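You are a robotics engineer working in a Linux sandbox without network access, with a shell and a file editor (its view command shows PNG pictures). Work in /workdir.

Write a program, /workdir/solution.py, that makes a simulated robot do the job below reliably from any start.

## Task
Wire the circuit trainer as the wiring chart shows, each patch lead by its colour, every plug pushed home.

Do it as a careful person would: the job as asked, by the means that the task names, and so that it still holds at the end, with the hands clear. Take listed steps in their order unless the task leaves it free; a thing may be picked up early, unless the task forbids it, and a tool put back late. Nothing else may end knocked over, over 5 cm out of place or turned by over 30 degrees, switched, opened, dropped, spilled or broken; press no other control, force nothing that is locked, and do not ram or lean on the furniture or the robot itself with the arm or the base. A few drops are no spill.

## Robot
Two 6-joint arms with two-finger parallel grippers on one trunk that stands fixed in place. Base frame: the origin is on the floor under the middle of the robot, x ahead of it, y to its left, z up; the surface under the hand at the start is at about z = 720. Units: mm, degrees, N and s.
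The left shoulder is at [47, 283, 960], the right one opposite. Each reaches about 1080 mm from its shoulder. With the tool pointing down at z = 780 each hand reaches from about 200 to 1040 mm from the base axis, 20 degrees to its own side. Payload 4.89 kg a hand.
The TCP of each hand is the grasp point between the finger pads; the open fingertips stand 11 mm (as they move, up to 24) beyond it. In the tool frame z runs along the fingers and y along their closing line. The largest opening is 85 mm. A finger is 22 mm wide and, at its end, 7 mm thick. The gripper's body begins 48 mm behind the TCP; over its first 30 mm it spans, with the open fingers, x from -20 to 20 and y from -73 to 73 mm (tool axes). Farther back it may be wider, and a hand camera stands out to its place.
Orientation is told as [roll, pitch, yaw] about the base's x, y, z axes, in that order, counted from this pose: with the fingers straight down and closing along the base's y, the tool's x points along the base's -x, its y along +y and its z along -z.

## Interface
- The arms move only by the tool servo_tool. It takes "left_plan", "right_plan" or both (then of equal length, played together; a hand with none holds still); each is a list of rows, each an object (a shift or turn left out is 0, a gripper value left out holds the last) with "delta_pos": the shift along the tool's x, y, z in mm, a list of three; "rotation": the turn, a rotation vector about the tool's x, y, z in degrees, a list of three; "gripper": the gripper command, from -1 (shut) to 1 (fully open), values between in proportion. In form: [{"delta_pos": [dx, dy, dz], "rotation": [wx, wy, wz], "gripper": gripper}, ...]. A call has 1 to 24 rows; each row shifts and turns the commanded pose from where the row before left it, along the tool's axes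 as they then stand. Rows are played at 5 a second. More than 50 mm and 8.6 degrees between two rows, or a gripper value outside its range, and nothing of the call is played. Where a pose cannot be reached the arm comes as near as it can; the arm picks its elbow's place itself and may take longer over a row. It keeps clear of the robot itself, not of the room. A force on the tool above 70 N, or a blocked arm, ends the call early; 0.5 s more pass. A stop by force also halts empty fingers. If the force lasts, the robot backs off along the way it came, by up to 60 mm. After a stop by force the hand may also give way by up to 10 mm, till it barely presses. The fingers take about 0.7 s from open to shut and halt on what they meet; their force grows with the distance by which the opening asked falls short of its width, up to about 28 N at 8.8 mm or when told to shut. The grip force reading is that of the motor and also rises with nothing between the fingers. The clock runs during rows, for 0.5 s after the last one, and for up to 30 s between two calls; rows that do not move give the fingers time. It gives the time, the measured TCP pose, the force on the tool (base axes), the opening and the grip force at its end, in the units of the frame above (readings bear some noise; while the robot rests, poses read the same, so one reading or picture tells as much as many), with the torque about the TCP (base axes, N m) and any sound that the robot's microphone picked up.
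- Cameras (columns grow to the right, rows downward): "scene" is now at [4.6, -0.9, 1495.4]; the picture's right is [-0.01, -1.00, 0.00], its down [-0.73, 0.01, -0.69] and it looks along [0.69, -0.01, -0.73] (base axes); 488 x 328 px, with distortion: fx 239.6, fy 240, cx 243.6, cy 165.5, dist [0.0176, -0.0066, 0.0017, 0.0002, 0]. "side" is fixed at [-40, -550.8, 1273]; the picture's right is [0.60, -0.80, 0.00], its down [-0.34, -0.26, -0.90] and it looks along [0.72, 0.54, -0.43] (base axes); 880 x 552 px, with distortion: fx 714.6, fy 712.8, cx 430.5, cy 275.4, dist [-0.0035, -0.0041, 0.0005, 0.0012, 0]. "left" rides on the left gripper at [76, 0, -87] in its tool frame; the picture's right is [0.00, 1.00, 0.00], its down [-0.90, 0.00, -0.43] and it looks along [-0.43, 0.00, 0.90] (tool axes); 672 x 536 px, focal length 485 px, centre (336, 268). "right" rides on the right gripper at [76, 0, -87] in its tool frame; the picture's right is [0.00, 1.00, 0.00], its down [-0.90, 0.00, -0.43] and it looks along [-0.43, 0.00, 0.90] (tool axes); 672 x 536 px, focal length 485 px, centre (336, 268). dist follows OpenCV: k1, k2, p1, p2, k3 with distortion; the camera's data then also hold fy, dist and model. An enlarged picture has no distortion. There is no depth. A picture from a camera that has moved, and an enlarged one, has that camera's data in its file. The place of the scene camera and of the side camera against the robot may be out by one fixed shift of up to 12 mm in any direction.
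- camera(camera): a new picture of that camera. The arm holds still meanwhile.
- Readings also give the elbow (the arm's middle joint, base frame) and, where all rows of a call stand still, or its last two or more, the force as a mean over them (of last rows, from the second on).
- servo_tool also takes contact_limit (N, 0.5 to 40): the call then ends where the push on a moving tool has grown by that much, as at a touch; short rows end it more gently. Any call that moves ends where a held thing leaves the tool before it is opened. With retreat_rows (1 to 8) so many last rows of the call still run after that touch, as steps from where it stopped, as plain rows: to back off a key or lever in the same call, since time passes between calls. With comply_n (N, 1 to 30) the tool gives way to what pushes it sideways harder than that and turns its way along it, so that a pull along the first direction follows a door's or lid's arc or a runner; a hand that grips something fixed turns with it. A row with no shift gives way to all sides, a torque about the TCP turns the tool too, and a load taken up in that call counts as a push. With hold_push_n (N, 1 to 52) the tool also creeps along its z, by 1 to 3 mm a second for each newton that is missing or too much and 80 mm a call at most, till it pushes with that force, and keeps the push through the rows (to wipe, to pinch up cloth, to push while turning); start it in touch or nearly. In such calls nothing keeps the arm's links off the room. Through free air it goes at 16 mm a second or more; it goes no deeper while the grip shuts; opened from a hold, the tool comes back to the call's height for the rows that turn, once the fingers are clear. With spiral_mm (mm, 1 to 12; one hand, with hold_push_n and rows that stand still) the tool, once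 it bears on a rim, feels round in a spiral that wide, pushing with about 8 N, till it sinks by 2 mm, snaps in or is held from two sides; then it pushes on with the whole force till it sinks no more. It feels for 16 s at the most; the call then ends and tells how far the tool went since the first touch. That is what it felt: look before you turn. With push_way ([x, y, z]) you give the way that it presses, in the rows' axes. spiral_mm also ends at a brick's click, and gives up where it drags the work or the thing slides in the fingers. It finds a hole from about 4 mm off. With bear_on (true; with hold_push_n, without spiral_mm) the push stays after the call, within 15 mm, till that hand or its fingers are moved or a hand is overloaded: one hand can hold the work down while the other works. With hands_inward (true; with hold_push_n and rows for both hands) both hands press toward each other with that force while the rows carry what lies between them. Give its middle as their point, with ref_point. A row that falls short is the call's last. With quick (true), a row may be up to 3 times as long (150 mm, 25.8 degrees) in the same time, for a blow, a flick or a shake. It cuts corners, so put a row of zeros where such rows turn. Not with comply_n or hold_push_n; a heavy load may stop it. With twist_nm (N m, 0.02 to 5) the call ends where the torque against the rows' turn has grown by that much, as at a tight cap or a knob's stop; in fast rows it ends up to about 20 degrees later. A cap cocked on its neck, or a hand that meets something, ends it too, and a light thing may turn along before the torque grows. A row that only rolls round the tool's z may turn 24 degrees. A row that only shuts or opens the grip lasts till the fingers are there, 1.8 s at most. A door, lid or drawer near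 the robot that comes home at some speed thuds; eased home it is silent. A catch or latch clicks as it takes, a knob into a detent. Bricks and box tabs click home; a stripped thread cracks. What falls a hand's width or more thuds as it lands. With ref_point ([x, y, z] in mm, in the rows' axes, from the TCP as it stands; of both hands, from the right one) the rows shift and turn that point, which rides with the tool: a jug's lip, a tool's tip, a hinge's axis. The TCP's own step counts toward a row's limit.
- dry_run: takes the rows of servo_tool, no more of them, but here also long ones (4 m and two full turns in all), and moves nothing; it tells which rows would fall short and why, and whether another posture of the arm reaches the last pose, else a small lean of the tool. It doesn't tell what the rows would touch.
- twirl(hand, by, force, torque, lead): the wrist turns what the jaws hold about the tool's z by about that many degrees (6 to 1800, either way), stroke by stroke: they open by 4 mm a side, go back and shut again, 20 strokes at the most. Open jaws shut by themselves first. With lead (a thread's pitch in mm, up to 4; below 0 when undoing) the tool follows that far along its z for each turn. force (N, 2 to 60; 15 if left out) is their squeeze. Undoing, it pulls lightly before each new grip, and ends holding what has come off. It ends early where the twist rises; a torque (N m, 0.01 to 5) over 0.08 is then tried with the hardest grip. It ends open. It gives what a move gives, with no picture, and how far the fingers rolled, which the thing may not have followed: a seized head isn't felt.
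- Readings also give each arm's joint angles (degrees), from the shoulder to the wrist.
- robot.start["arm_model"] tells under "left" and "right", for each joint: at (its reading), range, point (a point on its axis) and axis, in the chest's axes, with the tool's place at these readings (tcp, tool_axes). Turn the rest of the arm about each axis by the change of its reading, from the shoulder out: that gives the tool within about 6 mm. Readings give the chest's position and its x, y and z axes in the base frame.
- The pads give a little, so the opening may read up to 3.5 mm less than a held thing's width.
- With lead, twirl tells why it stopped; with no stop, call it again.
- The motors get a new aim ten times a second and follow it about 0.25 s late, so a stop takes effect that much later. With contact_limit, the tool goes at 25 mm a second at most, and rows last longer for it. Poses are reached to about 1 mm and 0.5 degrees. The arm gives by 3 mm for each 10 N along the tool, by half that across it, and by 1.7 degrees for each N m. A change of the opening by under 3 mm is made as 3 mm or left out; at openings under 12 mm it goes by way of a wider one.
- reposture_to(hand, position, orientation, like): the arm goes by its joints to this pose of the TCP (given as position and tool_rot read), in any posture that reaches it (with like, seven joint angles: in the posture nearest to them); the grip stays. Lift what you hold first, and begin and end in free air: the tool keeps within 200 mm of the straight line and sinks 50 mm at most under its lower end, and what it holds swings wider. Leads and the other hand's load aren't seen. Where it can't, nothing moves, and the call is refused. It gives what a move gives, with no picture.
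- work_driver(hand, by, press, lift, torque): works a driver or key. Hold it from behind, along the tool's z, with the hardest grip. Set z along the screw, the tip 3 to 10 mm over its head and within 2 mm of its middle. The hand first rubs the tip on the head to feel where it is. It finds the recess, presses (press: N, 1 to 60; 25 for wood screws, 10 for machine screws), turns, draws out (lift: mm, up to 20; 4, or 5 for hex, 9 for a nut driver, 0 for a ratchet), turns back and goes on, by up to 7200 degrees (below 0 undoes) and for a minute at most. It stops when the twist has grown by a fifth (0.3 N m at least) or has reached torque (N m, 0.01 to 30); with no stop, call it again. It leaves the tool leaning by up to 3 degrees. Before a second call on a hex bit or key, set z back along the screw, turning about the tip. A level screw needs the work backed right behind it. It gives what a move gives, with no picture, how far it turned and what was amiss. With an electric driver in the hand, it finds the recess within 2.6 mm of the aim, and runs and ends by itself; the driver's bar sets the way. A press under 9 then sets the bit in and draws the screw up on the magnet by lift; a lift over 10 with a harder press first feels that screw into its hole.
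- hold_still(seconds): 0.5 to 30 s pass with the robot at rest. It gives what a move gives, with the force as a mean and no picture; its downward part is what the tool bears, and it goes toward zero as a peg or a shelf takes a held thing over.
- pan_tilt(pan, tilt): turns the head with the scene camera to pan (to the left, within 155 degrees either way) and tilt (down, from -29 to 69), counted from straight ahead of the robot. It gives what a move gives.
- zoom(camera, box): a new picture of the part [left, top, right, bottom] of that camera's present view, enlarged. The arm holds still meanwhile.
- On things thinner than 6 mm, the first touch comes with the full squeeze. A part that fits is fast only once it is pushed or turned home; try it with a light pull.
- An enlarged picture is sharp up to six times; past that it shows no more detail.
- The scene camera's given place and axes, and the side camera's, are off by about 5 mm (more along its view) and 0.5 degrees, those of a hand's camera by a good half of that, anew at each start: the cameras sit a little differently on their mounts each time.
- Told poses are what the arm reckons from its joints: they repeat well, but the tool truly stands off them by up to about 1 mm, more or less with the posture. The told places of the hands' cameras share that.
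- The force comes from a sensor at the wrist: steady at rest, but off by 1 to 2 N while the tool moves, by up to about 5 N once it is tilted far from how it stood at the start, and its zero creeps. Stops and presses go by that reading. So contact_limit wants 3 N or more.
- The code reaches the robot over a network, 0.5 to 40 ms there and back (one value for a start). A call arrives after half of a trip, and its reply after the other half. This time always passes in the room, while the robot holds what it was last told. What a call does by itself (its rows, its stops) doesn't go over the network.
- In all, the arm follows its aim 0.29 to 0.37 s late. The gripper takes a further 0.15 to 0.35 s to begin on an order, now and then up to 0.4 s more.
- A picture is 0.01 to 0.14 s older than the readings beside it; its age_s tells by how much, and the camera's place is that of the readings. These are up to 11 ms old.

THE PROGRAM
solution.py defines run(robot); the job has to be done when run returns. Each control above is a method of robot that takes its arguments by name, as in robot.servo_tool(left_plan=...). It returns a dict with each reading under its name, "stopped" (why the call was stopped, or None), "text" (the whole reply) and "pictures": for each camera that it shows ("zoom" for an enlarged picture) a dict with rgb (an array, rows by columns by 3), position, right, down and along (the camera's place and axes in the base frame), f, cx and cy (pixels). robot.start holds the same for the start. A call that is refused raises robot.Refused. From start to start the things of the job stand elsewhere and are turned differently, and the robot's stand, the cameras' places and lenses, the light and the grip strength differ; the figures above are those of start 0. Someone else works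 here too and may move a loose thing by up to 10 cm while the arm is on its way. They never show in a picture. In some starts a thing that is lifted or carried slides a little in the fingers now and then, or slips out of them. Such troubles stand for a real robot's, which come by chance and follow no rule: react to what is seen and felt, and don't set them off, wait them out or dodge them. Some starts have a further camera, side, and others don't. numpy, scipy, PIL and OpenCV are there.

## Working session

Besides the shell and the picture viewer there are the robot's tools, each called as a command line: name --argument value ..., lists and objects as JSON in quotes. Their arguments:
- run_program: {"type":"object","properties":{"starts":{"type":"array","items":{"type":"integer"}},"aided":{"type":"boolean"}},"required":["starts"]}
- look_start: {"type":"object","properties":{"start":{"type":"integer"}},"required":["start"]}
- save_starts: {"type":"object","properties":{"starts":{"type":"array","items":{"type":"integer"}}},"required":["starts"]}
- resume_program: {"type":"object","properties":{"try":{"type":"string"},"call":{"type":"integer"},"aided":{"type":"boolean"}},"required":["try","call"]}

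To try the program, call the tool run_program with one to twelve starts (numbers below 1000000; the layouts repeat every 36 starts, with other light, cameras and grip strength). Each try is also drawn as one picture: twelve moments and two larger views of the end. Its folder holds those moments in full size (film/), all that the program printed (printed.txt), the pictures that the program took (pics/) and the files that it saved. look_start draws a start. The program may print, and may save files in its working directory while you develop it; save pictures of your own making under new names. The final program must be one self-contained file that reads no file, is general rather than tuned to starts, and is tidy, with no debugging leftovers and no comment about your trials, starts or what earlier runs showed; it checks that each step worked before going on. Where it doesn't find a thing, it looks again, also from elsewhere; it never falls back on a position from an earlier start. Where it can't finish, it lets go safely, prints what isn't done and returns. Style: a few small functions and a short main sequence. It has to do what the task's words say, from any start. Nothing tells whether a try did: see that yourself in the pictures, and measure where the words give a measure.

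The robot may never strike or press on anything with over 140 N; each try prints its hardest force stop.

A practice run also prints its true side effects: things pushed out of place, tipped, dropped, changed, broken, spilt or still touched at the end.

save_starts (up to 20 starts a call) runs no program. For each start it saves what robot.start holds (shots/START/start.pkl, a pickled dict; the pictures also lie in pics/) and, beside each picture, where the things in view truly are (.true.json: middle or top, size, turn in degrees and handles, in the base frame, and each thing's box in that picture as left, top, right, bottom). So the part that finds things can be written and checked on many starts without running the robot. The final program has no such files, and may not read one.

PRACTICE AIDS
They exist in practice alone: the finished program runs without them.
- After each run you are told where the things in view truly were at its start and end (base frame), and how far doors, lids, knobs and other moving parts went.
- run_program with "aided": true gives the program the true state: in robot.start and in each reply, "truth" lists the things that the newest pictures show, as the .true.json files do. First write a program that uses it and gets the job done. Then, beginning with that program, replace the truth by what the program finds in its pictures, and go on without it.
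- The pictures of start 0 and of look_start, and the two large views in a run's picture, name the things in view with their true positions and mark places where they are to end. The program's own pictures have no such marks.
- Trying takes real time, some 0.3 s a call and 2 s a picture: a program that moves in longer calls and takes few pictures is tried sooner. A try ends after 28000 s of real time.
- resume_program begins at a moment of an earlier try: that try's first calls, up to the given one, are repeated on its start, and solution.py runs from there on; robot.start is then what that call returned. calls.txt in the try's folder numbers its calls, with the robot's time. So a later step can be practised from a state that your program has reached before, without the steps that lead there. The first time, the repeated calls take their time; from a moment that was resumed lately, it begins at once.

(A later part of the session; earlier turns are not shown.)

```bash
cd /workdir && ls . src dev && wc -l src/* && cat src/a_base.py
```

```text
.:
__pycache__
dev
pics
runs
shots
solution.py
src
start0

dev:
a.png
ba.py
dbg.py
ed.py
ev_plug.py
exp.py
exp1.py
geo.py
geo2.py
kin.py
lg.sh
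lib0.py
lib1.py
load.py
mk.sh
mont.py
run_data.py
showlog.py
side0.png
side1.png
side2.png
src_v1
src_v2
src_v3
stat.py
t1.py
t_chart.py
t_end.py
t_ev.py
t_g.py
t_hull.py
t_kit.py
t_look.py
t_plan.py
t_room.py
t_v.py
t_x.py
x1.py

src:
a_base.py
b_hand.py
c_view.py
d_plug.py
e_plan.py
f_work.py
g_job.py
  288 src/a_base.py
  141 src/b_hand.py
  171 src/c_view.py
  304 src/d_plug.py
  181 src/e_plan.py
  130 src/f_work.py
  278 src/g_job.py
 1493 total
"""Wires the circuit trainer as its wiring chart shows.

The hand cameras are calibrated on the trainer's sockets and the chart is read. Then, plug by
plug: find it from several views, take it so that it can be stood upright, set its pin into
the socket and press it home from above. A plug that lies too awkwardly for that is first
drawn into the open by its cord. Lengths are in mm, angles in degrees, forces in N.
"""
from collections import Counter, namedtuple
from functools import lru_cache
from itertools import combinations, product

import cv2
import numpy as np
from scipy import ndimage
from scipy.optimize import least_squares
from scipy.sparse.csgraph import dijkstra
from scipy.spatial import ConvexHull, cKDTree
from scipy.spatial.transform import Rotation

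UP = np.array([0.0, 0.0, 1.0])
SIDE = {"left": 1, "right": -1}

# The kit's frame: origin in the middle of the panel's face, x towards the devices, y to the left.
TERMINALS = ("L", "95", "97", "13", "A1", "N", "96", "98", "14", "A2")
TERMINAL_INKS = ("red", "black", "black", "green", "yellow", "blue", "black", "black", "green", "yellow")
SOCKETS = np.array([[x, y, 0.0] for x in (-18, -62) for y in (125, 55, 5, -60, -125)])
SOCKET_RADIUS = 8.5
TABLE_Z, PANEL_HEIGHT = 720.0, 53.0
KIT_BOXES = np.array([
    [[-900, -1200, -90], [900, 1200, -53]],  # table
    [[-220, -370, -90], [110, 370, -44]],    # board
    [[40, 175, -90], [70, 355, -26]],        # racks
    [[40, -355, -90], [70, -175, -26]],
    [[-90, -160, -90], [90, 160, 0]],        # trainer
    [[21, 8, -9], [80, 59, 53]],             # relay
    [[21, -151, -9], [82, -99, 53]],         # contactor
    [[37, 112, -9], [63, 138, 17]],          # lamp
    [[34, -76, -9], [66, -42, 18]]], float)  # start button
BOARD_Z = KIT_BOXES[1, 1, 2]
SURROUNDINGS = np.array([
    [[125, -1200, 600], [900, 1200, 1200]],          # wall shelves
    [[415, -1200, -90], [900, 1200, 1200]]], float)  # wall

# The chart's frame: origin in the middle of the card's lower edge, x into the card, z up along it.
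CHART_RINGS = np.array([[0.0, y, z] for z in (194, 105) for y in (151, 62, -3, -85, -168)])
CHART_BOX = np.array([[-3.0, -213, -10], [40, 213, 305]])
CHART_LEAN = 30.0
COLOURS = ("red", "black", "yellow", "blue")

# A plug, measured from the middle of its body along its axis; the cord leaves sideways by a boot.
PLUG_RADIUS, PLUG_HALF, PIN_LENGTH = 6.5, 17.0, 14.0
BOOT_AT, BOOT_END, CORD_RADIUS = 7.0, 17.0, 1.8

# The hand, in the tool's frame.
PAD_HALF, PAD_END = 11.0, 24.4
CAMERA_AT = np.array([76.0, 0.0, -87.0])
CAMERA_AXES = np.array([[0.0, -0.9033, -0.429], [1.0, 0.0, 0.0], [0.0, -0.429, 0.9033]])
TOOL_DOWN = np.diag([-1.0, 1.0, -1.0])
GUARD = 12.0          # the push at which a careful move stops
CARRY_HEIGHT = 115.0  # of the hand over the panel

# Where a survey looks from: the camera's lean towards the robot and towards its own side.
VIEWPOINTS = ((27, 0), (6, 25), (-13, 0), (6, -25), (0, 0), (30, -28), (30, 28), (42, 0), (15, 12), (15, -12))
FURTHER_VIEWPOINTS = ((30, 28), (0, 0), (-18, 22), (30, -28), (-18, -22), (0, 40), (42, 0), (0, -40), (-28, 0))


class Trouble(Exception):
    """A step did not work."""


# ---------------------------------------------------------------- geometry

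def unit(v):
    v = np.asarray(v, float)
    return v / np.maximum(np.linalg.norm(v, axis=-1, keepdims=True), 1e-9)


def dot(a, b):
    return np.sum(a * b, axis=-1)


def norm(v):
    return np.linalg.norm(v, axis=-1)


def between(a, b):
    return np.degrees(np.arctan2(norm(np.cross(a, b)), dot(a, b)))


def wrap(angle):
    return (angle + 180.0) % 360.0 - 180.0


def turn(vector):
    return Rotation.from_rotvec(vector, degrees=True).as_matrix()


def spin(angle):
    return turn(np.multiply.outer(angle, UP))


def square_to(v, axis):
    return unit(v - axis * dot(v, axis)[..., None])


def swing(a, b, most=180.0):
    """The shortest turn that takes direction a to direction b, or only so much of it."""
    return turn(unit(np.cross(a, b)) * np.minimum(between(a, b), most)[..., None])


def around(axis, count):
    """Evenly spread directions square to an axis."""
    first = square_to(np.eye(3)[np.argmin(np.abs(axis))], axis)
    angle = np.linspace(0, 2 * np.pi, count, endpoint=False)[:, None]
    return first * np.cos(angle) + np.cross(axis, first) * np.sin(angle)


def grid(*ranges):
    return np.stack(np.meshgrid(*ranges, indexing="ij"), -1).reshape(-1, len(ranges))


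def box_distance(points, box):
    over = np.abs(points - box.mean(0).astype(points.dtype)) - ((box[1] - box[0]) / 2).astype(points.dtype)
    x, y, z = np.moveaxis(over, -1, 0)
    outside = np.sqrt(np.maximum(x, 0) ** 2 + np.maximum(y, 0) ** 2 + np.maximum(z, 0) ** 2)
    return outside + np.minimum(np.maximum(np.maximum(x, y), z), 0)


class Pose(namedtuple("Pose", "p R")):
    """A place and its axes, or a stack of them."""

    def world(self, points):
        return self.p[..., None, :] + np.asarray(points, float) @ np.swapaxes(self.R, -1, -2)

    def point(self, point):
        return self.p + self.R @ np.asarray(point, float)

    def local(self, points):
        return (points - self.p[..., None, :]) @ self.R

    def shifted(self, by):
        return Pose(self.p + by, self.R)

    def back(self, by):
        return Pose(self.p - by * self.R[..., 2], self.R)

    def pick(self, index):
        return Pose(self.p[index], self.R[index])


def stack(poses):
    return Pose(np.concatenate([pose.p.reshape(-1, 3) for pose in poses]),
                np.concatenate([pose.R.reshape(-1, 3, 3) for pose in poses]))


def stretch(start, goal, step, laps=0):
    """Poses on the straight way to a goal; the tool rolls the short way, or by so many laps more."""
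    swung = Rotation.from_matrix(swing(start.R[:, 2], goal.R[:, 2])).as_rotvec(degrees=True)
    rest = (turn(swung) @ start.R).T @ goal.R
    roll = np.degrees(np.arctan2(rest[1, 0], rest[0, 0])) + 360 * laps
    count = int(max(1, np.ceil(norm(goal.p - start.p) / step), np.ceil(np.hypot(norm(swung), roll) / 8)))
    share = np.arange(1, count + 1) / count
    return Pose(start.p + np.outer(share, goal.p - start.p), turn(np.outer(share, swung)) @ start.R @ spin(share * roll))


def halved(path):
    """The poses of a path after its first, and those half-way between them."""
    turns = Rotation.from_matrix(path.R[1:] @ np.swapaxes(path.R[:-1], 1, 2)).as_rotvec(degrees=True)
    return stack([path.pick(slice(1, None)), Pose((path.p[1:] + path.p[:-1]) / 2, turn(turns / 2) @ path.R[:-1])])


def remounted(camera, mount):
    return Pose(camera.point(mount[:3]), camera.R @ turn(mount[3:]))


# ---------------------------------------------------------------- the arm and what it must keep clear of

class Arm:
    """Closed-form kinematics of one arm, in the posture that it starts in."""

    def __init__(self, start, side):
        model, used = start["arm_model"][side], [0, 1, 3, 4, 5, 6]
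        chest = np.array(start["chest position"])
        point, axis = np.array(model["point"])[used] + chest, np.array(model["axis"])[used]
        tool = Pose(np.array(model["tcp"]) + chest, np.array(model["tool_axes"]).T)
        self.base, across = point[0], axis[1]
        self.hand_length = (tool.p - point[4]) @ tool.R[:, 2]
        wrist = tool.point([0, 0, -self.hand_length])
        links = np.array([point[2] - point[1], point[3] - point[2], wrist - point[4]])
        self.upper, self.fore, self.link = norm(np.cross(links, across))
        self.offset = (wrist - self.base) @ across
        self.sign = np.sign([axis[0, 2], 1, axis[2] @ across, axis[3] @ across,
                             axis[4] @ np.cross(across, UP), axis[5] @ tool.R[:, 2]])
        self.range = np.array(model["range"])[used]
        self.zero = np.array(model["at"])[used] - self.sign * self.angles(stack([tool]))[0][0]

    def angles(self, poses):
        tool = poses.R[..., 2]
        wrist = poses.p - self.hand_length * tool
        x, y, _ = (wrist - self.base).T
        heading = np.arctan2(y, x) - np.arcsin(np.clip(self.offset / np.hypot(x, y), -1, 1))
        out = np.stack([np.cos(heading), np.sin(heading), 0 * heading], -1)
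        across = np.cross(UP, out)
        link = unit(np.cross(tool, across))
        knuckle = wrist - self.link * link
        u, w = dot(knuckle - self.base, out), knuckle[:, 2] - self.base[2]
        bend = np.arccos(np.clip((u * u + w * w - self.upper ** 2 - self.fore ** 2) / (2 * self.upper * self.fore), -1, 1))
        lift = np.arctan2(u, w) - np.arctan2(self.fore * np.sin(bend), self.upper + self.fore * np.cos(bend))
        nod = np.arctan2(dot(link, out), link[:, 2]) - lift - bend
        sway = -np.arccos(np.clip(dot(tool, across), -1, 1))
        roll = np.arctan2(dot(link, poses.R[..., 1]), -dot(link, poses.R[..., 0]))
        spine = [wrist + 110 * tool, wrist + 55 * tool, wrist, wrist + 15 * link, knuckle,
                 knuckle - self.offset / 2 * across, knuckle - self.offset * across]
        return np.degrees(np.stack([heading, lift, bend, nod, sway, roll], -1)), np.stack(spine, 1)

    def solve(self, poses):
        """Joint angles, their least margin to a limit or a singular posture, and points along the wrist."""
        angles, spine = self.angles(poses)
        middle = self.range.mean(1)
        joints = middle + wrap(self.zero + self.sign * angles - middle)
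        to_limit = np.minimum(joints - self.range[:, 0], self.range[:, 1] - joints).min(1)
        to_singular = np.minimum(71 - np.abs(angles[:, 2] - 86), 68 - np.abs(angles[:, 4] + 90))
        return joints, np.minimum(to_limit, to_singular), spine


def hand_boxes(opening):
    """The hand as boxes in the tool's frame, each with the spacing at which it is probed."""
    gap = opening / 2
    end = PAD_END - 57 + np.sqrt(57 ** 2 - (gap - 6.5) ** 2)
    half = [([-PAD_HALF, gap, end - 14], [PAD_HALF, gap + 7, end], 4),
            ([-PAD_HALF, gap, end - 38], [PAD_HALF, gap + 7, end - 14], 12),
            ([-8, gap + 7, end - 38], [8, gap + 13, end - 6], 6),
            ([-15, gap, end - 70], [15, gap + 33, end - 40], 17),
            ([-21, 0, -95], [21, 64 + gap / 3, -52], 25)]
    mirrored = [([a[0], -b[1], a[2]], [b[0], -a[1], b[2]], spacing) for a, b, spacing in half]
    body = [([-58, -19, -130], [100, 19, -80], 25), ([-34, -38, -150], [34, 38, -92], 30)]
    return [(np.array([a, b], float), spacing) for a, b, spacing in half + mirrored + body]


@lru_cache
def hand_points(opening):
    points = []
    for box, spacing in hand_boxes(opening):
        filled = grid(*[np.linspace(a, b, int(np.ceil((b - a) / spacing)) + 1) for a, b in box.T])
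        points.append(filled[box_distance(filled, box) > -0.01])
    return np.concatenate(points)


def hand_distance(poses, opening, points):
    """For each pose and each point, how near the hand comes to the point."""
    local = poses.local(points).astype(np.float32)
    return np.min([box_distance(local, box) for box, _ in hand_boxes(opening)], 0)


class Room:
    """Where the kit and the chart stand, what is printed on the panel and which sockets hold a plug."""

    def __init__(self, kit, chart):
        self.kit, self.chart, self.prints, self.plugged = kit, chart, {}, set()

    def socket(self, name):
        return self.kit.point(SOCKETS[TERMINALS.index(name)])

    def kit_distance(self, points, boxes=KIT_BOXES):
        local = self.kit.local(points).astype(np.float32)
        return np.min([box_distance(local, box) for box in boxes], 0)

    def over(self, point):
        """The place just over the kit's surface at a point's x and y."""
        x, y, _ = self.kit.local(point[None])[0]
        return self.kit.point([x, y, 10 + max(b[2] for a, b in KIT_BOXES if a[0] < x < b[0] and a[1] < y < b[1])])

    def chart_distance(self, points):
        return box_distance(self.chart.local(points), CHART_BOX)

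    def distance(self, points):
        """How far points are from all that must not be hit, with some play at the sides."""
        plugs = [SOCKETS[TERMINALS.index(name)] + [[-6, -6, 0], [6, 6, 2 * PLUG_HALF]] for name in self.plugged]
        boxes = np.array([*KIT_BOXES, *SURROUNDINGS, *plugs]) + [[-0.7, -0.7, 0], [0.7, 0.7, 0]]
        return np.minimum(self.kit_distance(points, boxes), self.chart_distance(points) - 2)

    def clearance(self, arm, poses, probes, play=4.0):
        """For each pose, the gap between these things and the arm with its probes; -99 where the joints lack play."""
        _, margin, spine = arm.solve(poses)
        wrist = np.minimum(self.distance(spine) - [45, 48, 65, 65, 70, 60, 70], norm(spine[..., :2]) - 240).min(1)
        gap = np.where(margin > play, wrist, -99.0)
        gap[gap > 0] = np.minimum(gap[gap > 0], self.distance(poses.pick(gap > 0).world(probes)).min(1))
        return gap
```

```bash
cd /workdir && cat src/b_hand.py
```

```text
class Hand:
    """Moves one hand and takes its pictures."""

    def __init__(self, robot, side):
        self.robot, self.side, self.arm = robot, side, Arm(robot.start, side)
        self.reply, self.opening, self.load = robot.start, 85.0, np.zeros((0, 3))
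        self.mount, self.white, self.kit = np.zeros(6), np.ones(3), None
        self.aim, self.rest = self.pose, Pose(np.array([400.0, 520.0 * SIDE[side], 1060.0]), TOOL_DOWN)

    @property
    def pose(self):
        turned = Rotation.from_euler("xyz", self.reply[self.side + "_tool_rot"], degrees=True).as_matrix()
        return Pose(np.array(self.reply[self.side + "_position"], float), turned @ TOOL_DOWN)

    @property
    def force(self):
        return np.array(self.reply[self.side + "_force"], float)

    @property
    def width(self):
        return self.reply[self.side + "_width"]

    @property
    def holds(self):
        return len(self.load) > 0 and self.width > 0.6

    @property
    def probes(self):
        """Points on the hand and on what it holds, in the tool's frame."""
        return np.concatenate([hand_points(max(self.opening, 13.0)), self.load])

    def play(self, rows, **options):
        """Plays rows; tells why they were stopped, or None."""
        for first in range(0, len(rows), 24):
            self.reply = self.robot.servo_tool(**{self.side + "_plan": rows[first:first + 24]}, **options)
            if self.reply["stopped"]:
                self.aim = self.pose
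                return self.reply["stopped"]
        return None

    def rows(self, path):
        before = stack([self.aim, path.pick(slice(-1))])
        shifts = np.einsum("nji,nj->ni", before.R, path.p - before.p)
        turns = Rotation.from_matrix(np.swapaxes(before.R, 1, 2) @ path.R).as_rotvec(degrees=True)
        return [{"delta_pos": shift.tolist(), "rotation": rotation.tolist()} for shift, rotation in zip(shifts, turns)]

    def reaches(self, path):
        """Whether the robot, which also keeps clear of itself, could follow a path."""
        rows = self.rows(path.pick(np.unique(np.linspace(0, len(path.p) - 1, 24).astype(int))))
        return "every row is in reach" in self.robot.dry_run(**{self.side + "_plan": rows})["text"]

    def follow(self, path, rest=0, **options):
        rows, self.aim = self.rows(path), path.pick(-1)
        return self.play(rows + [{}] * rest, **options)

    def move(self, goal, step=40.0, **options):
        return self.follow(stretch(self.aim, goal, step), **options)

    def carefully(self, goal, step, limit=GUARD):
        stopped = self.move(goal, step, contact_limit=limit)
        if stopped:
            raise Trouble("the %s hand was %s" % (self.side, stopped))

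    def grip(self, opening):
        self.load = self.load[:0]
        if opening != self.opening:
            self.opening = opening
            self.play([{"gripper": opening / 42.5 - 1}])

    def route(self, room, goal, start=None, above=0.0, probes=None):
        """A clear path to the goal, or None: straight, or up, across (at least that high) and down."""
        start, probes = start or self.aim, self.probes if probes is None else probes
        at_start, at_goal = room.clearance(self.arm, stack([start, goal]), probes, 0)
        if at_start == -99 or at_goal < 0:
            return None
        margin = np.clip(min(at_start, at_goal) - 1, 0, 10)
        for lift, laps in product((0, 40, 100, 200), (0, 1, -1)):
            top = max(start.p[2], goal.p[2], above) + lift
            a, b = (pose.shifted(UP * (top - pose.p[2]) * (lift + above > 0)) for pose in (start, goal))
            legs = [stretch(start, a, 45), stretch(a, b, 45, laps), stretch(b, goal, 45)]
            path = stack([leg for leg, needed in zip(legs, (norm(a.p - start.p), 1, norm(b.p - goal.p))) if needed])
            if np.abs(np.diff(self.arm.solve(stack([start, path]))[0], axis=0)).max() < 40:
                if room.clearance(self.arm, halved(stack([start, path])), probes, 1).min() > margin:
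                    return path
        return None

    def way(self, room, goals, above=0.0):
        """A path to the first of these poses that the hand can get to, or None."""
        paths = (self.route(room, goal, above=above) for goal in goals)
        return next((path for path in paths if path and self.reaches(path)), None)

    def go(self, path, **options):
        """Follows a path and comes to rest in free air."""
        if path is None:
            raise Trouble("there is no clear way for the %s hand" % self.side)
        stopped = self.follow(path, rest=2, **options)
        self.aim = self.pose
        if stopped or norm(self.aim.p - path.p[-1]) > 15:
            raise Trouble("the %s hand did not arrive (%s)" % (self.side, stopped or "out of reach"))

    def park(self, room):
        if norm(self.aim.p - self.rest.p) > 15:
            self.go(self.way(room, [self.rest]))

    def picture(self):
        return View(self.robot.camera(camera=self.side)["pictures"][self.side], self)

    def close_up(self, point, size):
        """An enlarged picture, that many mm wide, of a point in view."""
        camera = remounted(Pose(self.pose.point(CAMERA_AT), self.pose.R @ CAMERA_AXES), self.mount)
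        lens, (x, y, z) = self.robot.start["pictures"][self.side], camera.local(point[None])[0]
        half, extent = lens["f"] * size / z / 2, np.array(lens["rgb"].shape[1::-1])
        middle = np.clip(lens["f"] * np.array([x, y]) / z + [lens["cx"], lens["cy"]], half, extent - half)
        box = np.r_[middle - half, middle + half].round().astype(int).tolist()
        return View(self.robot.zoom(camera=self.side, box=box)["pictures"]["zoom"], self)

    def look(self, room, target, lean, distance, yaws=(0, -25, 25, -50, 50)):
        """A picture of the target from that far, leaning by (towards the robot, to the left) degrees, or None."""
        along = turn([-lean[1], -lean[0], 0]) @ -UP
        if room.kit_distance(target - np.outer(np.arange(20, 200, 5), along)).min() < 0:
            return None
        extras, yaws = grid([0, -30, 40, 90], yaws).T
        level = spin(yaws * SIDE[self.side]) @ TOOL_DOWN
        axes = swing(level @ CAMERA_AXES[:, 2], along) @ level
        goals = Pose(target - np.outer(distance + extras, along) - axes @ CAMERA_AT, axes)
        path = self.way(room, map(goals.pick, np.flatnonzero(room.clearance(self.arm, goals, self.probes) > 25)))
        if path is None:
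            return None
        self.go(path)
        return self.picture()

    def survey(self, room, target, distance=310, count=4, viewpoints=VIEWPOINTS):
        """Pictures of a place from several sides."""
        self.grip(85.0)
        views, target = [], room.over(target)
        for back, aside in viewpoints:
            view = len(views) < count and self.look(room, target, (back, aside * SIDE[self.side]), distance)
            views += [view] if view else []
        return views
```

```bash
cd /workdir && cat src/c_view.py
```

```text
# ---------------------------------------------------------------- pictures, the panel and the chart

class View:
    """A picture and the pinhole camera that took it."""

    def __init__(self, picture, hand=None):
        self.rgb, self.f = np.asarray(picture["rgb"], np.float32), picture["f"]
        self.centre = np.array([picture["cx"], picture["cy"]]) - 0.5
        self.told = Pose(np.array(picture["position"]), np.stack([picture[k] for k in ("right", "down", "along")], 1))
        self.side, self.white, self.opening = (hand.side, hand.white, hand.width) if hand else (None, np.ones(3), None)
        self.camera, self.maps = remounted(self.told, hand.mount) if hand else self.told, {}

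    @property
    def tool(self):
        axes = self.told.R @ CAMERA_AXES.T
        return Pose(self.told.p - axes @ CAMERA_AT, axes)

    def project(self, points):
        local = (points - self.camera.p) @ self.camera.R
        return self.f * local[..., :2] / np.maximum(local[..., 2:], 1) + self.centre

    def scale(self, points):
        """Pixels to the mm at these points."""
        return self.f / np.maximum((points - self.camera.p) @ self.camera.R[:, 2], 1)

    def sample(self, image, points, outside=0.0, order=1):
        pixels = self.project(points)
        return ndimage.map_coordinates(image, [pixels[..., 1], pixels[..., 0]], order=order, cval=outside)


def inks(rgb, window):
    """How much each pixel looks like each printing ink, judged against the white near it."""
    size = (int(window) | 1,) * 2
    white = cv2.blur(cv2.dilate(cv2.blur(rgb, (3, 3)), np.ones(size, np.uint8)), size)
    r, g, b = np.moveaxis(rgb / (white + 5), -1, 0)
    found = {"red": (r - np.maximum(g, b)) / 0.45, "blue": (b - np.maximum(r, g)) / 0.2,
             "green": (g - np.maximum(r, b)) / 0.15, "yellow": np.minimum((g - b) / 0.35, (r - b) / 0.45)}
    found["black"] = (0.85 - np.maximum(np.maximum(r, g), b)) / 0.4 - np.maximum(found["blue"], 0)
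    return {ink: np.clip(amount, 0, 1) for ink, amount in found.items()}


def standing_at(places, height, lean=0.0):
    """Poses from rows of x, y and yaw."""
    places = np.asarray(places, float)
    return Pose(np.concatenate([places[..., :2], np.full_like(places[..., :1], height)], -1),
                spin(places[..., 2]) @ turn([0, lean, 0]))


def find_marks(view, marks, height, lean, middle, reach):
    """The x, y and yaw at which the ten coloured terminal marks best fit the picture, and how well."""
    scale = view.scale(standing_at(middle, height, lean).point(marks.mean(0)))
    maps, best, quality = inks(view.rgb, 36 * scale), np.array(middle, float), 0.0
    weights = np.array([0.4 if ink == "black" else 1.0 for ink in TERMINAL_INKS])
    for span, step in ((reach, (7, 7, 3)), ((12, 12, 5), (1, 1, 0.5))):
        places = best + grid(*[np.arange(-s, s + 0.1, d) for s, d in zip(span, step)])
        points = standing_at(places, height, lean).world(marks)
        spots = {ink: cv2.GaussianBlur(m, (0, 0), 6 * scale) - cv2.GaussianBlur(m, (0, 0), 16 * scale) for ink, m in maps.items()}
        found = np.stack([view.sample(spots[ink], points[:, i]) for i, ink in enumerate(TERMINAL_INKS)], 1)
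        score = np.sqrt(np.clip(found, 0, 0.5)) @ weights / weights.sum()
        best, quality = places[np.argmax(score)], score.max()
    return best, quality


def socket_centre(view, guess):
    """Where the rim of a socket's disc puts its centre on the panel, or None if too little of it shows."""
    dimmest, rays, centre = view.rgb.min(2), around(UP, 48), guess.copy()
    for span in (4.5, 3.0, 1.5):
        radii = SOCKET_RADIUS + np.arange(-span, span, 0.1)
        profile = view.sample(dimmest, centre + rays[:, None] * radii[:, None], np.nan)
        rise = np.nan_to_num(profile[:, 8:] - profile[:, :-8])
        peak = np.maximum(rise - rise.max(1, keepdims=True) / 2, 0)
        seen = rise.max(1) > 8
        if seen.sum() < 26:
            return None
        rim = (peak[seen] @ radii[4:-4]) / peak[seen].sum(1)
        fit = least_squares(lambda x: rim - rays[seen, :2] @ x[:2] - x[2], [0, 0, SOCKET_RADIUS], loss="cauchy", f_scale=0.3)
        centre[:2] += fit.x[:2]
    return centre if np.sum(np.abs(fit.fun) < 0.35) >= 26 and abs(fit.x[2] - SOCKET_RADIUS) < 0.9 else None


def seen_sockets(view, kit):
    centres = [socket_centre(view, guess) for guess in kit.world(SOCKETS)]
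    return [(index, centre) for index, centre in enumerate(centres) if centre is not None]


def place_of(pose):
    return np.array([pose.p[0], pose.p[1], np.degrees(np.arctan2(-pose.R[0, 1], pose.R[1, 1]))])


def find_panel(view, kit, reach=(35, 35, 6)):
    """The kit's exact pose in a hand's picture and the sockets that show it, or None."""
    place, quality = find_marks(view, SOCKETS, kit.p[2], 0, place_of(kit), reach)
    seen = seen_sockets(view, standing_at(place, kit.p[2]))
    if len(seen) < 4:
        return None
    index, centres = (np.array(column) for column in zip(*seen))
    fit = least_squares(lambda x: (standing_at(x, kit.p[2]).world(SOCKETS[index]) - centres).ravel(), place, loss="soft_l1")
    return standing_at(fit.x, kit.p[2]), index, view.project(centres)


def calibrate(hand, room):
    """Finds how the hand's camera truly sits, what white looks like to it, and the kit's pose."""
    side, sightings = SIDE[hand.side], []
    for lean, distance, yaw in (((20, 0), 330, 0), ((45, 0), 250, 0), ((25, 30 * side), 250, -50),
                                ((5, 10 * side), 230, -100), ((15, -20 * side), 280, 40), ((20, 0), 260, 0)):
        view = hand.look(room, room.kit.point(SOCKETS.mean(0)), lean, distance, yaws=(yaw, 0.7 * yaw))
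        found = view and find_panel(view, room.kit)
        if found:
            room.kit = found[0]
            sightings.append((view, found[1], found[2]))

    def misfit(x):
        sockets = standing_at(x[6:9], x[9]).world(SOCKETS)
        for view, _, _ in sightings:
            view.camera = remounted(view.told, x[:6])
        return np.concatenate([(view.project(sockets[index]) - pixels).ravel() for view, index, pixels in sightings])

    if len(sightings) < 4:
        raise Trouble("the panel was not seen well enough")
    fit = least_squares(misfit, np.r_[hand.mount, place_of(room.kit), room.kit.p[2]], loss="soft_l1")
    if np.percentile(np.abs(fit.fun), 85) > 1.5:
        raise Trouble("the views of the panel disagree")
    hand.mount = fit.x[:6]
    hand.kit = room.kit = standing_at(fit.x[6:9], fit.x[9])
    view, face = sightings[0][0], room.kit.world(grid(np.arange(-80, 0, 5), np.arange(-150, 150, 5), [0]))
    white = np.array([np.median(view.sample(view.rgb[..., c], face)) for c in range(3)])
    hand.white = white / white.mean()


def find_room(robot):
    """The kit and the chart, roughly, as the head camera shows them."""
    for pan, tilt in ((None, None), (0, 44), (15, 44), (-15, 44), (0, 32)):
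        if pan is not None:
            robot.pan_tilt(pan=pan, tilt=tilt)
        view = View(robot.zoom(camera="scene", box=[122, 40, 366, 204])["pictures"]["zoom"])
        kit, kit_quality = find_marks(view, SOCKETS, TABLE_Z + PANEL_HEIGHT, 0, (620, 0, 0), (280, 320, 24))
        chart, chart_quality = find_marks(view, CHART_RINGS, TABLE_Z, CHART_LEAN, kit + (200, 0, 0), (150, 280, 36))
        if min(kit_quality, chart_quality) > 0.45:
            return Room(standing_at(kit, TABLE_Z + PANEL_HEIGHT), standing_at(chart, TABLE_Z, CHART_LEAN))
    raise Trouble("the trainer and its chart were not found")


def drawn_wire(view, chart, ink):
    """The two terminals that a line of this ink joins, straight or by a square detour, or None."""
    best, ends = 20, None
    for (first, a), (second, b) in combinations(zip(TERMINALS, CHART_RINGS), 2):
        for detour in np.r_[0, -60:-20:3, 21:61:3] if a[2] == b[2] else [0]:
            corners = [a, a + detour * UP, b + detour * UP, b]
            line = np.concatenate([np.linspace(p, q, int(norm(q - p) / 2)) for p, q in zip(corners, corners[1:])])
            inked = view.sample(ink, chart.world(line[norm(line[:, None] - CHART_RINGS).min(1) > 12])) > 0.4
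            score = 2 * inked.sum() - 10 * (~inked).sum()
            if score > best:
                best, ends = score, (first, second)
    return ends


def read_chart(hand, room):
    """The pair of terminals for each colour; also settles where the chart stands."""
    for lean in ((48, 10), (40, -15), (55, 25), (35, 0)):
        view = hand.look(room, room.chart.point([0, 0, 165]), (lean[0], lean[1] * SIDE[hand.side]), 480)
        if view is None:
            continue
        place, quality = find_marks(view, CHART_RINGS, TABLE_Z, CHART_LEAN, place_of(room.chart), (49, 49, 9))
        if quality > 0.5:
            room.chart = standing_at(place, TABLE_Z, CHART_LEAN)
            maps = inks(view.rgb, 36 * view.scale(room.chart.point([0, 0, 150])))
            wiring = {colour: drawn_wire(view, room.chart, cv2.dilate(maps[colour], None)) for colour in COLOURS}
            if all(wiring.values()) and len(set(sum(wiring.values(), ()))) == 2 * len(COLOURS):
                return wiring
    raise Trouble("the chart could not be read")
```

```bash
cd /workdir && cat src/d_plug.py
```

```text
# ---------------------------------------------------------------- finding plugs and cords

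class Plug(namedtuple("Plug", "centre pin boot score")):
    """The middle of a plug's body, the directions of its pin and boot, and how well the pictures showed it."""

    @property
    def tip(self):
        return self.centre + (PLUG_HALF + PIN_LENGTH) * self.pin

    @property
    def spine(self):
        return self.centre + np.outer(np.linspace(-11, 11, 6), self.pin)

    @property
    def boot_line(self):
        return self.centre + BOOT_AT * self.pin + np.outer(np.arange(PLUG_RADIUS, BOOT_END + 1, 2), self.boot)

    @property
    def surface(self):
        rims = [self.centre + end * self.pin + PLUG_RADIUS * around(self.pin, 10) for end in (-PLUG_HALF, 0, PLUG_HALF)]
        return np.concatenate(rims + [[self.tip]])

    def within(self, pose):
        return Plug(pose.local(self.centre[None])[0], self.pin @ pose.R, self.boot @ pose.R, self.score)

    def out_of(self, pose):
        return Plug(pose.point(self.centre), pose.R @ self.pin, pose.R @ self.boot, self.score)


def tint(view, colour):
    """A picture that is high where a lead's colour is."""
    if ("tint", colour) not in view.maps:
        r, g, b = np.moveaxis(cv2.GaussianBlur(view.rgb, (0, 0), 0.7) / view.white.astype(np.float32), -1, 0)
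        level = np.maximum(np.maximum(r, g), b) + 12
        view.maps["tint", colour] = {
            "red": lambda: np.minimum(r - 2 * g + b, r - g) / level / 0.6,
            "blue": lambda: (b - np.maximum(r, g)) / level / 0.42,
            "yellow": lambda: np.minimum(2 * g - r - b, r - b - np.maximum(g - r, 0) * 3) / level / 0.5,
            "black": lambda: -np.log(level - 6) / 0.9}[colour]()
    return view.maps["tint", colour]


def likeness(view, colour, scale):
    """0 to 1: how surely each pixel belongs to a lead of that colour."""
    if ("likeness", colour) not in view.maps:
        amount = tint(view, colour)
        if colour == "black":
            disc = cv2.getStructuringElement(cv2.MORPH_ELLIPSE, (int(30 * scale) | 1,) * 2)
            darker = amount - cv2.morphologyEx(cv2.blur(amount, (3, 3)), cv2.MORPH_OPEN, disc)
            r, g, b = np.moveaxis(cv2.GaussianBlur(view.rgb, (0, 0), 1.0) / view.white.astype(np.float32), -1, 0)
            coloured = np.abs(r - b) / (np.maximum(r, b) + 15)
            amount = darker * np.clip((0.42 - coloured) / 0.2, 0, 1)
        view.maps["likeness", colour] = np.clip((amount - 0.3) / 0.35, 0, 1).astype(np.float32)
    return view.maps["likeness", colour]


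def free_depth(view, room):
    """How deep each pixel sees before it meets the kit: 0 on the fingers, below 0 on the trainer's devices."""
    if "depth" not in view.maps:
        height, width = view.rgb.shape[:2]
        rows, columns = np.arange(0.5, height, 2), np.arange(0.5, width, 2)
        pixels = grid(rows, columns)[:, ::-1]
        rays = np.c_[(pixels - view.centre) / view.f, np.ones(len(pixels))] @ view.camera.R.T @ room.kit.R
        origin, inverse = room.kit.local(view.camera.p[None])[0], (1 / (rays.T + 1e-9)).astype(np.float32)
        depth = np.full(len(pixels), 2000.0, np.float32)
        for index, box in enumerate(KIT_BOXES):
            a, b = (box - origin).astype(np.float32)[:, :, None] * inverse
            enter, leave = np.minimum(a, b).max(0), np.maximum(a, b).min(0)
            depth = np.where((0 < enter) & (enter < np.minimum(leave, np.abs(depth))), enter if index < 5 else -enter, depth)
        depth = cv2.resize(depth.reshape(len(rows), -1), (width, height), interpolation=cv2.INTER_NEAREST)
        for box, _ in hand_boxes(view.opening)[:4] + hand_boxes(view.opening)[5:9]:
            corners = view.project(view.tool.world(grid(*(box + [[-1.5], [1.5]]).T)))
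            cv2.fillConvexPoly(depth, cv2.convexHull(np.clip(corners, -5000, 5000).astype(np.int32)), 0)
        view.maps["depth"] = depth
    return view.maps["depth"]


def visible(view, room, points, plain=True):
    """Which points nothing hides; if plain, only those that are not seen against a device."""
    depth = view.sample(free_depth(view, room), points, order=0)
    return (depth if plain else np.abs(depth)) > view.f / view.scale(points) - 1.5


def outline(view, centre, axis):
    """Points on the outline of a plug's body as this camera sees it, and the outward direction at each."""
    sight = centre - view.camera.p
    depth = square_to(sight, axis)
    across, lean = np.cross(axis, depth), PLUG_RADIUS / max(sight @ depth, 2 * PLUG_RADIUS)
    points, outward = [], []
    for sign in (1, -1):
        rim = sign * across * np.sqrt(1 - lean ** 2) - depth * lean
        along = np.linspace(1.5 - PLUG_HALF, PLUG_HALF - 1.5, 14)[:, None]
        points.append(centre + along * axis + PLUG_RADIUS * rim)
        outward.append(np.tile(rim, (14, 1)))
        end = centre + sign * PLUG_HALF * axis
        shows = (end - view.camera.p) @ axis * sign < 0
        angle = np.radians(np.linspace(-60, 60, 9))[:, None]
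        rims = np.sin(angle) * across + np.cos(angle) * depth * (1 if shows else -1)
        points.append(end + PLUG_RADIUS * rims)
        normals = np.cross(np.cross(axis, rims), points[-1] - view.camera.p)
        outward.append(unit(normals) * np.sign(normals @ axis * sign)[:, None])
    return np.concatenate(points), np.concatenate(outward)


def edge_offsets(view, image, points, outward, span):
    """How far out from each point the picture's value falls most steeply, and by how much it falls."""
    step = 0.5 / view.scale(points.mean(0))
    offsets = np.arange(-span - 3 * step, span + 3.5 * step, step)
    profile = view.sample(image, points[:, None] + outward[:, None] * offsets[:, None], np.nan)
    fall, offsets = np.nan_to_num(profile[:, :-6] - profile[:, 6:]), offsets[3:-3]
    best = np.argmax(fall * (1 - 0.5 * (offsets / span) ** 2), 1)
    strength = fall[np.arange(len(best)), best]
    near = np.abs(np.arange(len(offsets)) - best[:, None]) <= 4
    peak = np.maximum(fall - strength[:, None] / 2, 0) * near + 1e-9
    return peak @ offsets / peak.sum(1), strength


def fit_body(views, room, colour, centre, axis, spans=(5, 4, 3, 2, 1.5), stiffness=0.02):
    """Fits the body's outline to the edges in all views; gives the centre, the axis and the share that fits.

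    The stiffness, a number or a matrix over shifts and turns, holds the fit to its first guess.
    """
    moved, stiffness = np.zeros(6), np.dot(stiffness, np.eye(6))
    for span in spans:
        rows, gaps, weights = [], [], []
        for view in views:
            points, outward = outline(view, centre, axis)
            gap, strength = edge_offsets(view, tint(view, colour), points, outward, span)
            seen = visible(view, room, points + 1.5 * outward, False) | visible(view, room, points + 3 * UP, False)
            rows.append(np.c_[outward, np.cross(points - centre, outward) / PLUG_HALF][seen])
            gaps.append(gap[seen])
            weights.append(np.clip(strength[seen] / 0.3, 0, 1))
        rows, gaps, weights, change = np.concatenate(rows), np.concatenate(gaps), np.concatenate(weights), np.zeros(6)
        for tolerance in (span, span / 2, span / 3, span / 4):
            trust = weights / (1 + ((gaps - rows @ change) / tolerance) ** 2) ** 2
            change = np.linalg.solve(rows.T @ (rows * trust[:, None]) + stiffness + 0.04 * span * np.eye(6),
                                     rows.T @ (trust * gaps) - stiffness @ moved)
        centre, axis, moved = centre + change[:3], turn(np.degrees(change[3:] / PLUG_HALF)) @ axis, moved + change
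    return centre, axis, np.sum(weights * (np.abs(gaps - rows @ change) < 0.7)) / max(len(gaps), min(24 * len(views), 70))


def votes(views, room, images, points):
    """The mean of the pictures over the views that see each point, and how many those are."""
    seen = np.array([visible(view, room, points) for view in views])
    values = np.array([view.sample(image, points) for view, image in zip(views, images)])
    return (values * seen).sum(0) / np.maximum(seen.sum(0), 1), seen.sum(0)


def pin_evidence(views, room, centre, axis):
    """How clearly a thin pin stands out beyond the body in that direction."""
    found, line = [], centre + np.outer(PLUG_HALF + np.arange(2, PIN_LENGTH - 1.5), axis)
    for view in views:
        across = unit(np.cross(axis, centre - view.camera.p))
        strip = line[:, None] + np.outer(np.arange(-3.2, 3.3, 0.4), across)
        rgb = np.log(np.stack([view.sample(view.rgb[..., c], strip, 100) for c in range(3)], -1) + 15)
        seen = visible(view, room, line) & ~behind_body(view, centre, axis, line)
        if seen.sum() >= 4:
            profile = np.median(rgb[seen], 0)
            inner = profile[5:12, None]
            found.append(np.minimum(norm(inner - profile[:2]).min(1), norm(inner - profile[-2:]).min(1)).max())
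    return np.mean(np.minimum(found, 0.8)) / 0.8 if found else 0.3


def behind_body(view, centre, axis, points, margin=0.8):
    """Which points fall on the body in this picture, or within a margin of it."""
    rim, outward = outline(view, centre, axis)
    sides = ConvexHull(view.project(rim + margin * outward)).equations
    return (view.project(points) @ sides[:, :2].T + sides[:, 2]).max(-1) < 0


def boot_evidence(views, room, colour, centre, axis):
    """The likeliest direction of the boot if the pin points that way, and how well it shows."""
    ways = around(axis, 48)
    points = centre + BOOT_AT * axis + ways[:, None] * np.arange(8.5, BOOT_END + 1, 1.5)[:, None]
    total, count = 0.0, 0.0
    for view in views:
        seen = visible(view, room, points) & ~behind_body(view, centre, axis, points)
        image = likeness(view, colour, view.scale(centre))
        total, count = total + (view.sample(image, points) * seen).sum(1), count + seen.sum(1)
    score = (total + 1.0) / (count + 3.0) * (room.kit_distance(points[:, -1]) > -0.5)
    score = ndimage.gaussian_filter1d(score, 0.8, mode="wrap")
    return ways[np.argmax(score)], score.max()


def settled(room, centre, axis):
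    """A body's centre and axis, raised at either end as far as its shadow has sunk it into the board or the table."""
    ends = centre + np.outer([-PLUG_HALF, PLUG_HALF], axis)
    sunk = -room.kit_distance(ends + PLUG_RADIUS * square_to(-UP, axis), KIT_BOXES[:2])
    ends += np.outer(np.clip(sunk, 0, 4.5), UP)
    return ends.mean(0), unit(ends[1] - ends[0])


def orient(views, room, colour, centre, axis, score):
    """Tells the pin's end from the top by the pin and by where the boot sits."""
    choices = []
    for pin in (axis, -axis):
        boot, boot_score = boot_evidence(views, room, colour, centre, pin)
        buried = room.kit_distance(centre[None] + (PLUG_HALF + 9) * pin)[0] < -1.5
        evidence = boot_score + pin_evidence(views, room, centre, pin) - 2 * buried + 6 * (pin[2] < -0.9)
        choices.append((evidence, Plug(centre, pin, boot, score)))
    return max(choices, key=lambda choice: choice[0])[1]


def find_plugs(views, room, colour, middle, reach):
    """The plugs of one colour that the views show within reach of a place, best first."""
    span, ways = np.arange(-reach, reach, 3.5), unit(grid(*[np.arange(-3, 4)] * 2, np.arange(4)))
    ways = np.unique(ways[norm(ways) > 0].round(3), axis=0)
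    points = grid(middle[0] + span, middle[1] + span, room.kit.p[2] + np.arange(-46.5, 63, 3.5))
    cores = []
    for view in views:
        scale = view.scale(middle)
        disc = cv2.getStructuringElement(cv2.MORPH_ELLIPSE, (int(6 * scale) | 1,) * 2)
        cores.append(cv2.erode(cv2.GaussianBlur(likeness(view, colour, scale), (0, 0), 1.2 * scale), disc))
    points = points[np.sum([view.sample(core, points, order=0) > 0.3 for view, core in zip(views, cores)], 0) >= 2]
    points = points[room.distance(points) > 3.5]
    vote, count = votes(views, room, cores, points)
    vote *= np.minimum(count, 3) / 3
    points, vote = points[vote > 0.25], vote[vote > 0.25]
    fits = []
    for _ in range(14):
        if not len(vote) or vote.max() < 0.25:
            break
        seed = points[np.argmax(vote)]
        vote[norm(points - seed) < 11] = 0
        centres = seed + ways[:, None] * np.arange(-12, 13, 3)[:, None]
        lines = centres[:, :, None] + ways[:, None, None] * np.linspace(-13, 13, 7)[:, None]
        filled = (votes(views, room, cores, lines)[0] * (room.kit_distance(lines.reshape(-1, 3)) > 3).reshape(lines.shape[:-1])).mean(2)
        way, shift = np.unravel_index(np.argmax(filled), filled.shape)
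        centre, axis, share = fit_body(views, room, colour, centres[way, shift], ways[way])
        body = Plug(centre, axis, None, 0).spine
        vote[cKDTree(body).query(points)[0] < 9 * (share > 0.5)] = 0
        if room.distance(body).min() > 3:
            fits.append(Plug(centre, axis, None, share * np.sqrt(votes(views, room, cores, body)[0].mean())))
    plugs = []
    for fit in sorted(fits, key=lambda fit: -fit.score):
        if fit.score > 0.15 and all(cKDTree(plug.spine).query(fit.spine)[0].min() > 9 for plug in plugs):
            plugs.append(orient(views, room, colour, *settled(room, fit.centre, fit.pin), fit.score))
    return plugs


def printed_places(views, room):
    """For each lead's colour, the places in the kit's frame where the bare panel looks like it."""
    face, places = grid(np.arange(-90, 90), np.arange(-160, 160), [0]), {}
    for colour in COLOURS:
        images = [likeness(view, colour, view.scale(room.kit.p)) for view in views]
        places[colour] = cKDTree(face[votes(views, room, images, room.kit.world(face))[0] > 0.25])
    return places


def lead_points(views, room, middle, reach, height, without=(), step=2.5):
    """For each colour, the points round a place that the views agree belong to its lead, leaving out some plugs."""
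    span = np.arange(-reach, reach, step)
    points = grid(middle[0] + span, middle[1] + span, np.arange(TABLE_Z + 1.5, middle[2] + height, step))
    masks = []
    for view in views:
        scale = view.scale(middle)
        disc = cv2.getStructuringElement(cv2.MORPH_ELLIPSE, (int(0.6 * step * scale) | 1,) * 2)
        masks.append(sum(cv2.dilate((likeness(view, colour, scale) > 0.5).astype(np.uint8), disc) << bit
                         for bit, colour in enumerate(COLOURS)))
    points = points[np.sum([view.sample(mask, points, order=0) > 0 for view, mask in zip(views, masks)], 0) >= 3]
    points = points[(room.kit_distance(points) > 1) & (room.chart_distance(points) > 6)]
    hits, misses = np.zeros((len(COLOURS), len(points))), np.zeros(len(points))
    for view, mask in zip(views, masks):
        seen, found = visible(view, room, points), view.sample(mask, points, order=0)
        for plug in without:
            seen &= ~covered(view, plug, points)
        rays = points - view.camera.p
        behind = room.kit.local(view.camera.p + rays * (room.kit.p[2] - view.camera.p[2]) / rays[:, 2:])
        for bit, colour in enumerate(COLOURS):
            hits[bit] += seen & (found >> bit & 1 > 0) & (room.prints[colour].query(behind, distance_upper_bound=3)[0] > 2.5)
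        misses += seen & (found == 0)
    return {colour: points[(count >= 3) & (misses == 0)] for colour, count in zip(COLOURS, hits)}


def covered(view, plug, points):
    """Which points fall on a plug's body or boot in this picture."""
    boot = cKDTree(view.project(plug.boot_line)).query(view.project(points))[0] < 4.5 * view.scale(plug.centre)
    return boot | behind_body(view, plug.centre, plug.pin, points, 2.0)


def cord_pieces(points):
    """Places on a cord and its direction at each, as rows of six, from the points that belong to its lead."""
    tree, pieces, left = cKDTree(points), [], np.ones(len(points), bool)
    while left.any():
        seed = points[np.argmax(left)]
        left[tree.query_ball_point(seed, 8)] = False
        middle = points[tree.query_ball_point(seed, 6)].mean(0)
        near = points[tree.query_ball_point(middle, 11)]
        if len(near) > 10:
            spread, axes = np.linalg.eigh(np.cov(near.T))
            if spread[0] < 4 and spread[2] > max(20, 2.5 * spread[1]):
                pieces.append(np.r_[(middle + near.mean(0)) / 2, axes[:, 2]])
    return np.reshape(pieces, (-1, 6))


def standing_plug(views, room, colour, terminal):
    """How well a lead's colour fills the space over a socket, and the plug that fits best there."""
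    centre = room.socket(terminal) + PLUG_HALF * UP
    images = [likeness(view, colour, view.scale(centre)) for view in views]
    filled, count = votes(views, room, images, centre + np.outer(np.arange(0, 15, 2), UP))
    fits = [fit_body(views, room, colour, centre + lift * UP, -UP, (3, 2, 1.5, 1), 0.3) for lift in (0, 5, 10)]
    centre, pin, share = max(fits, key=lambda fit: fit[2])
    return filled.mean() if count.mean() > 1.5 else np.nan, Plug(centre, pin, None, share)
```

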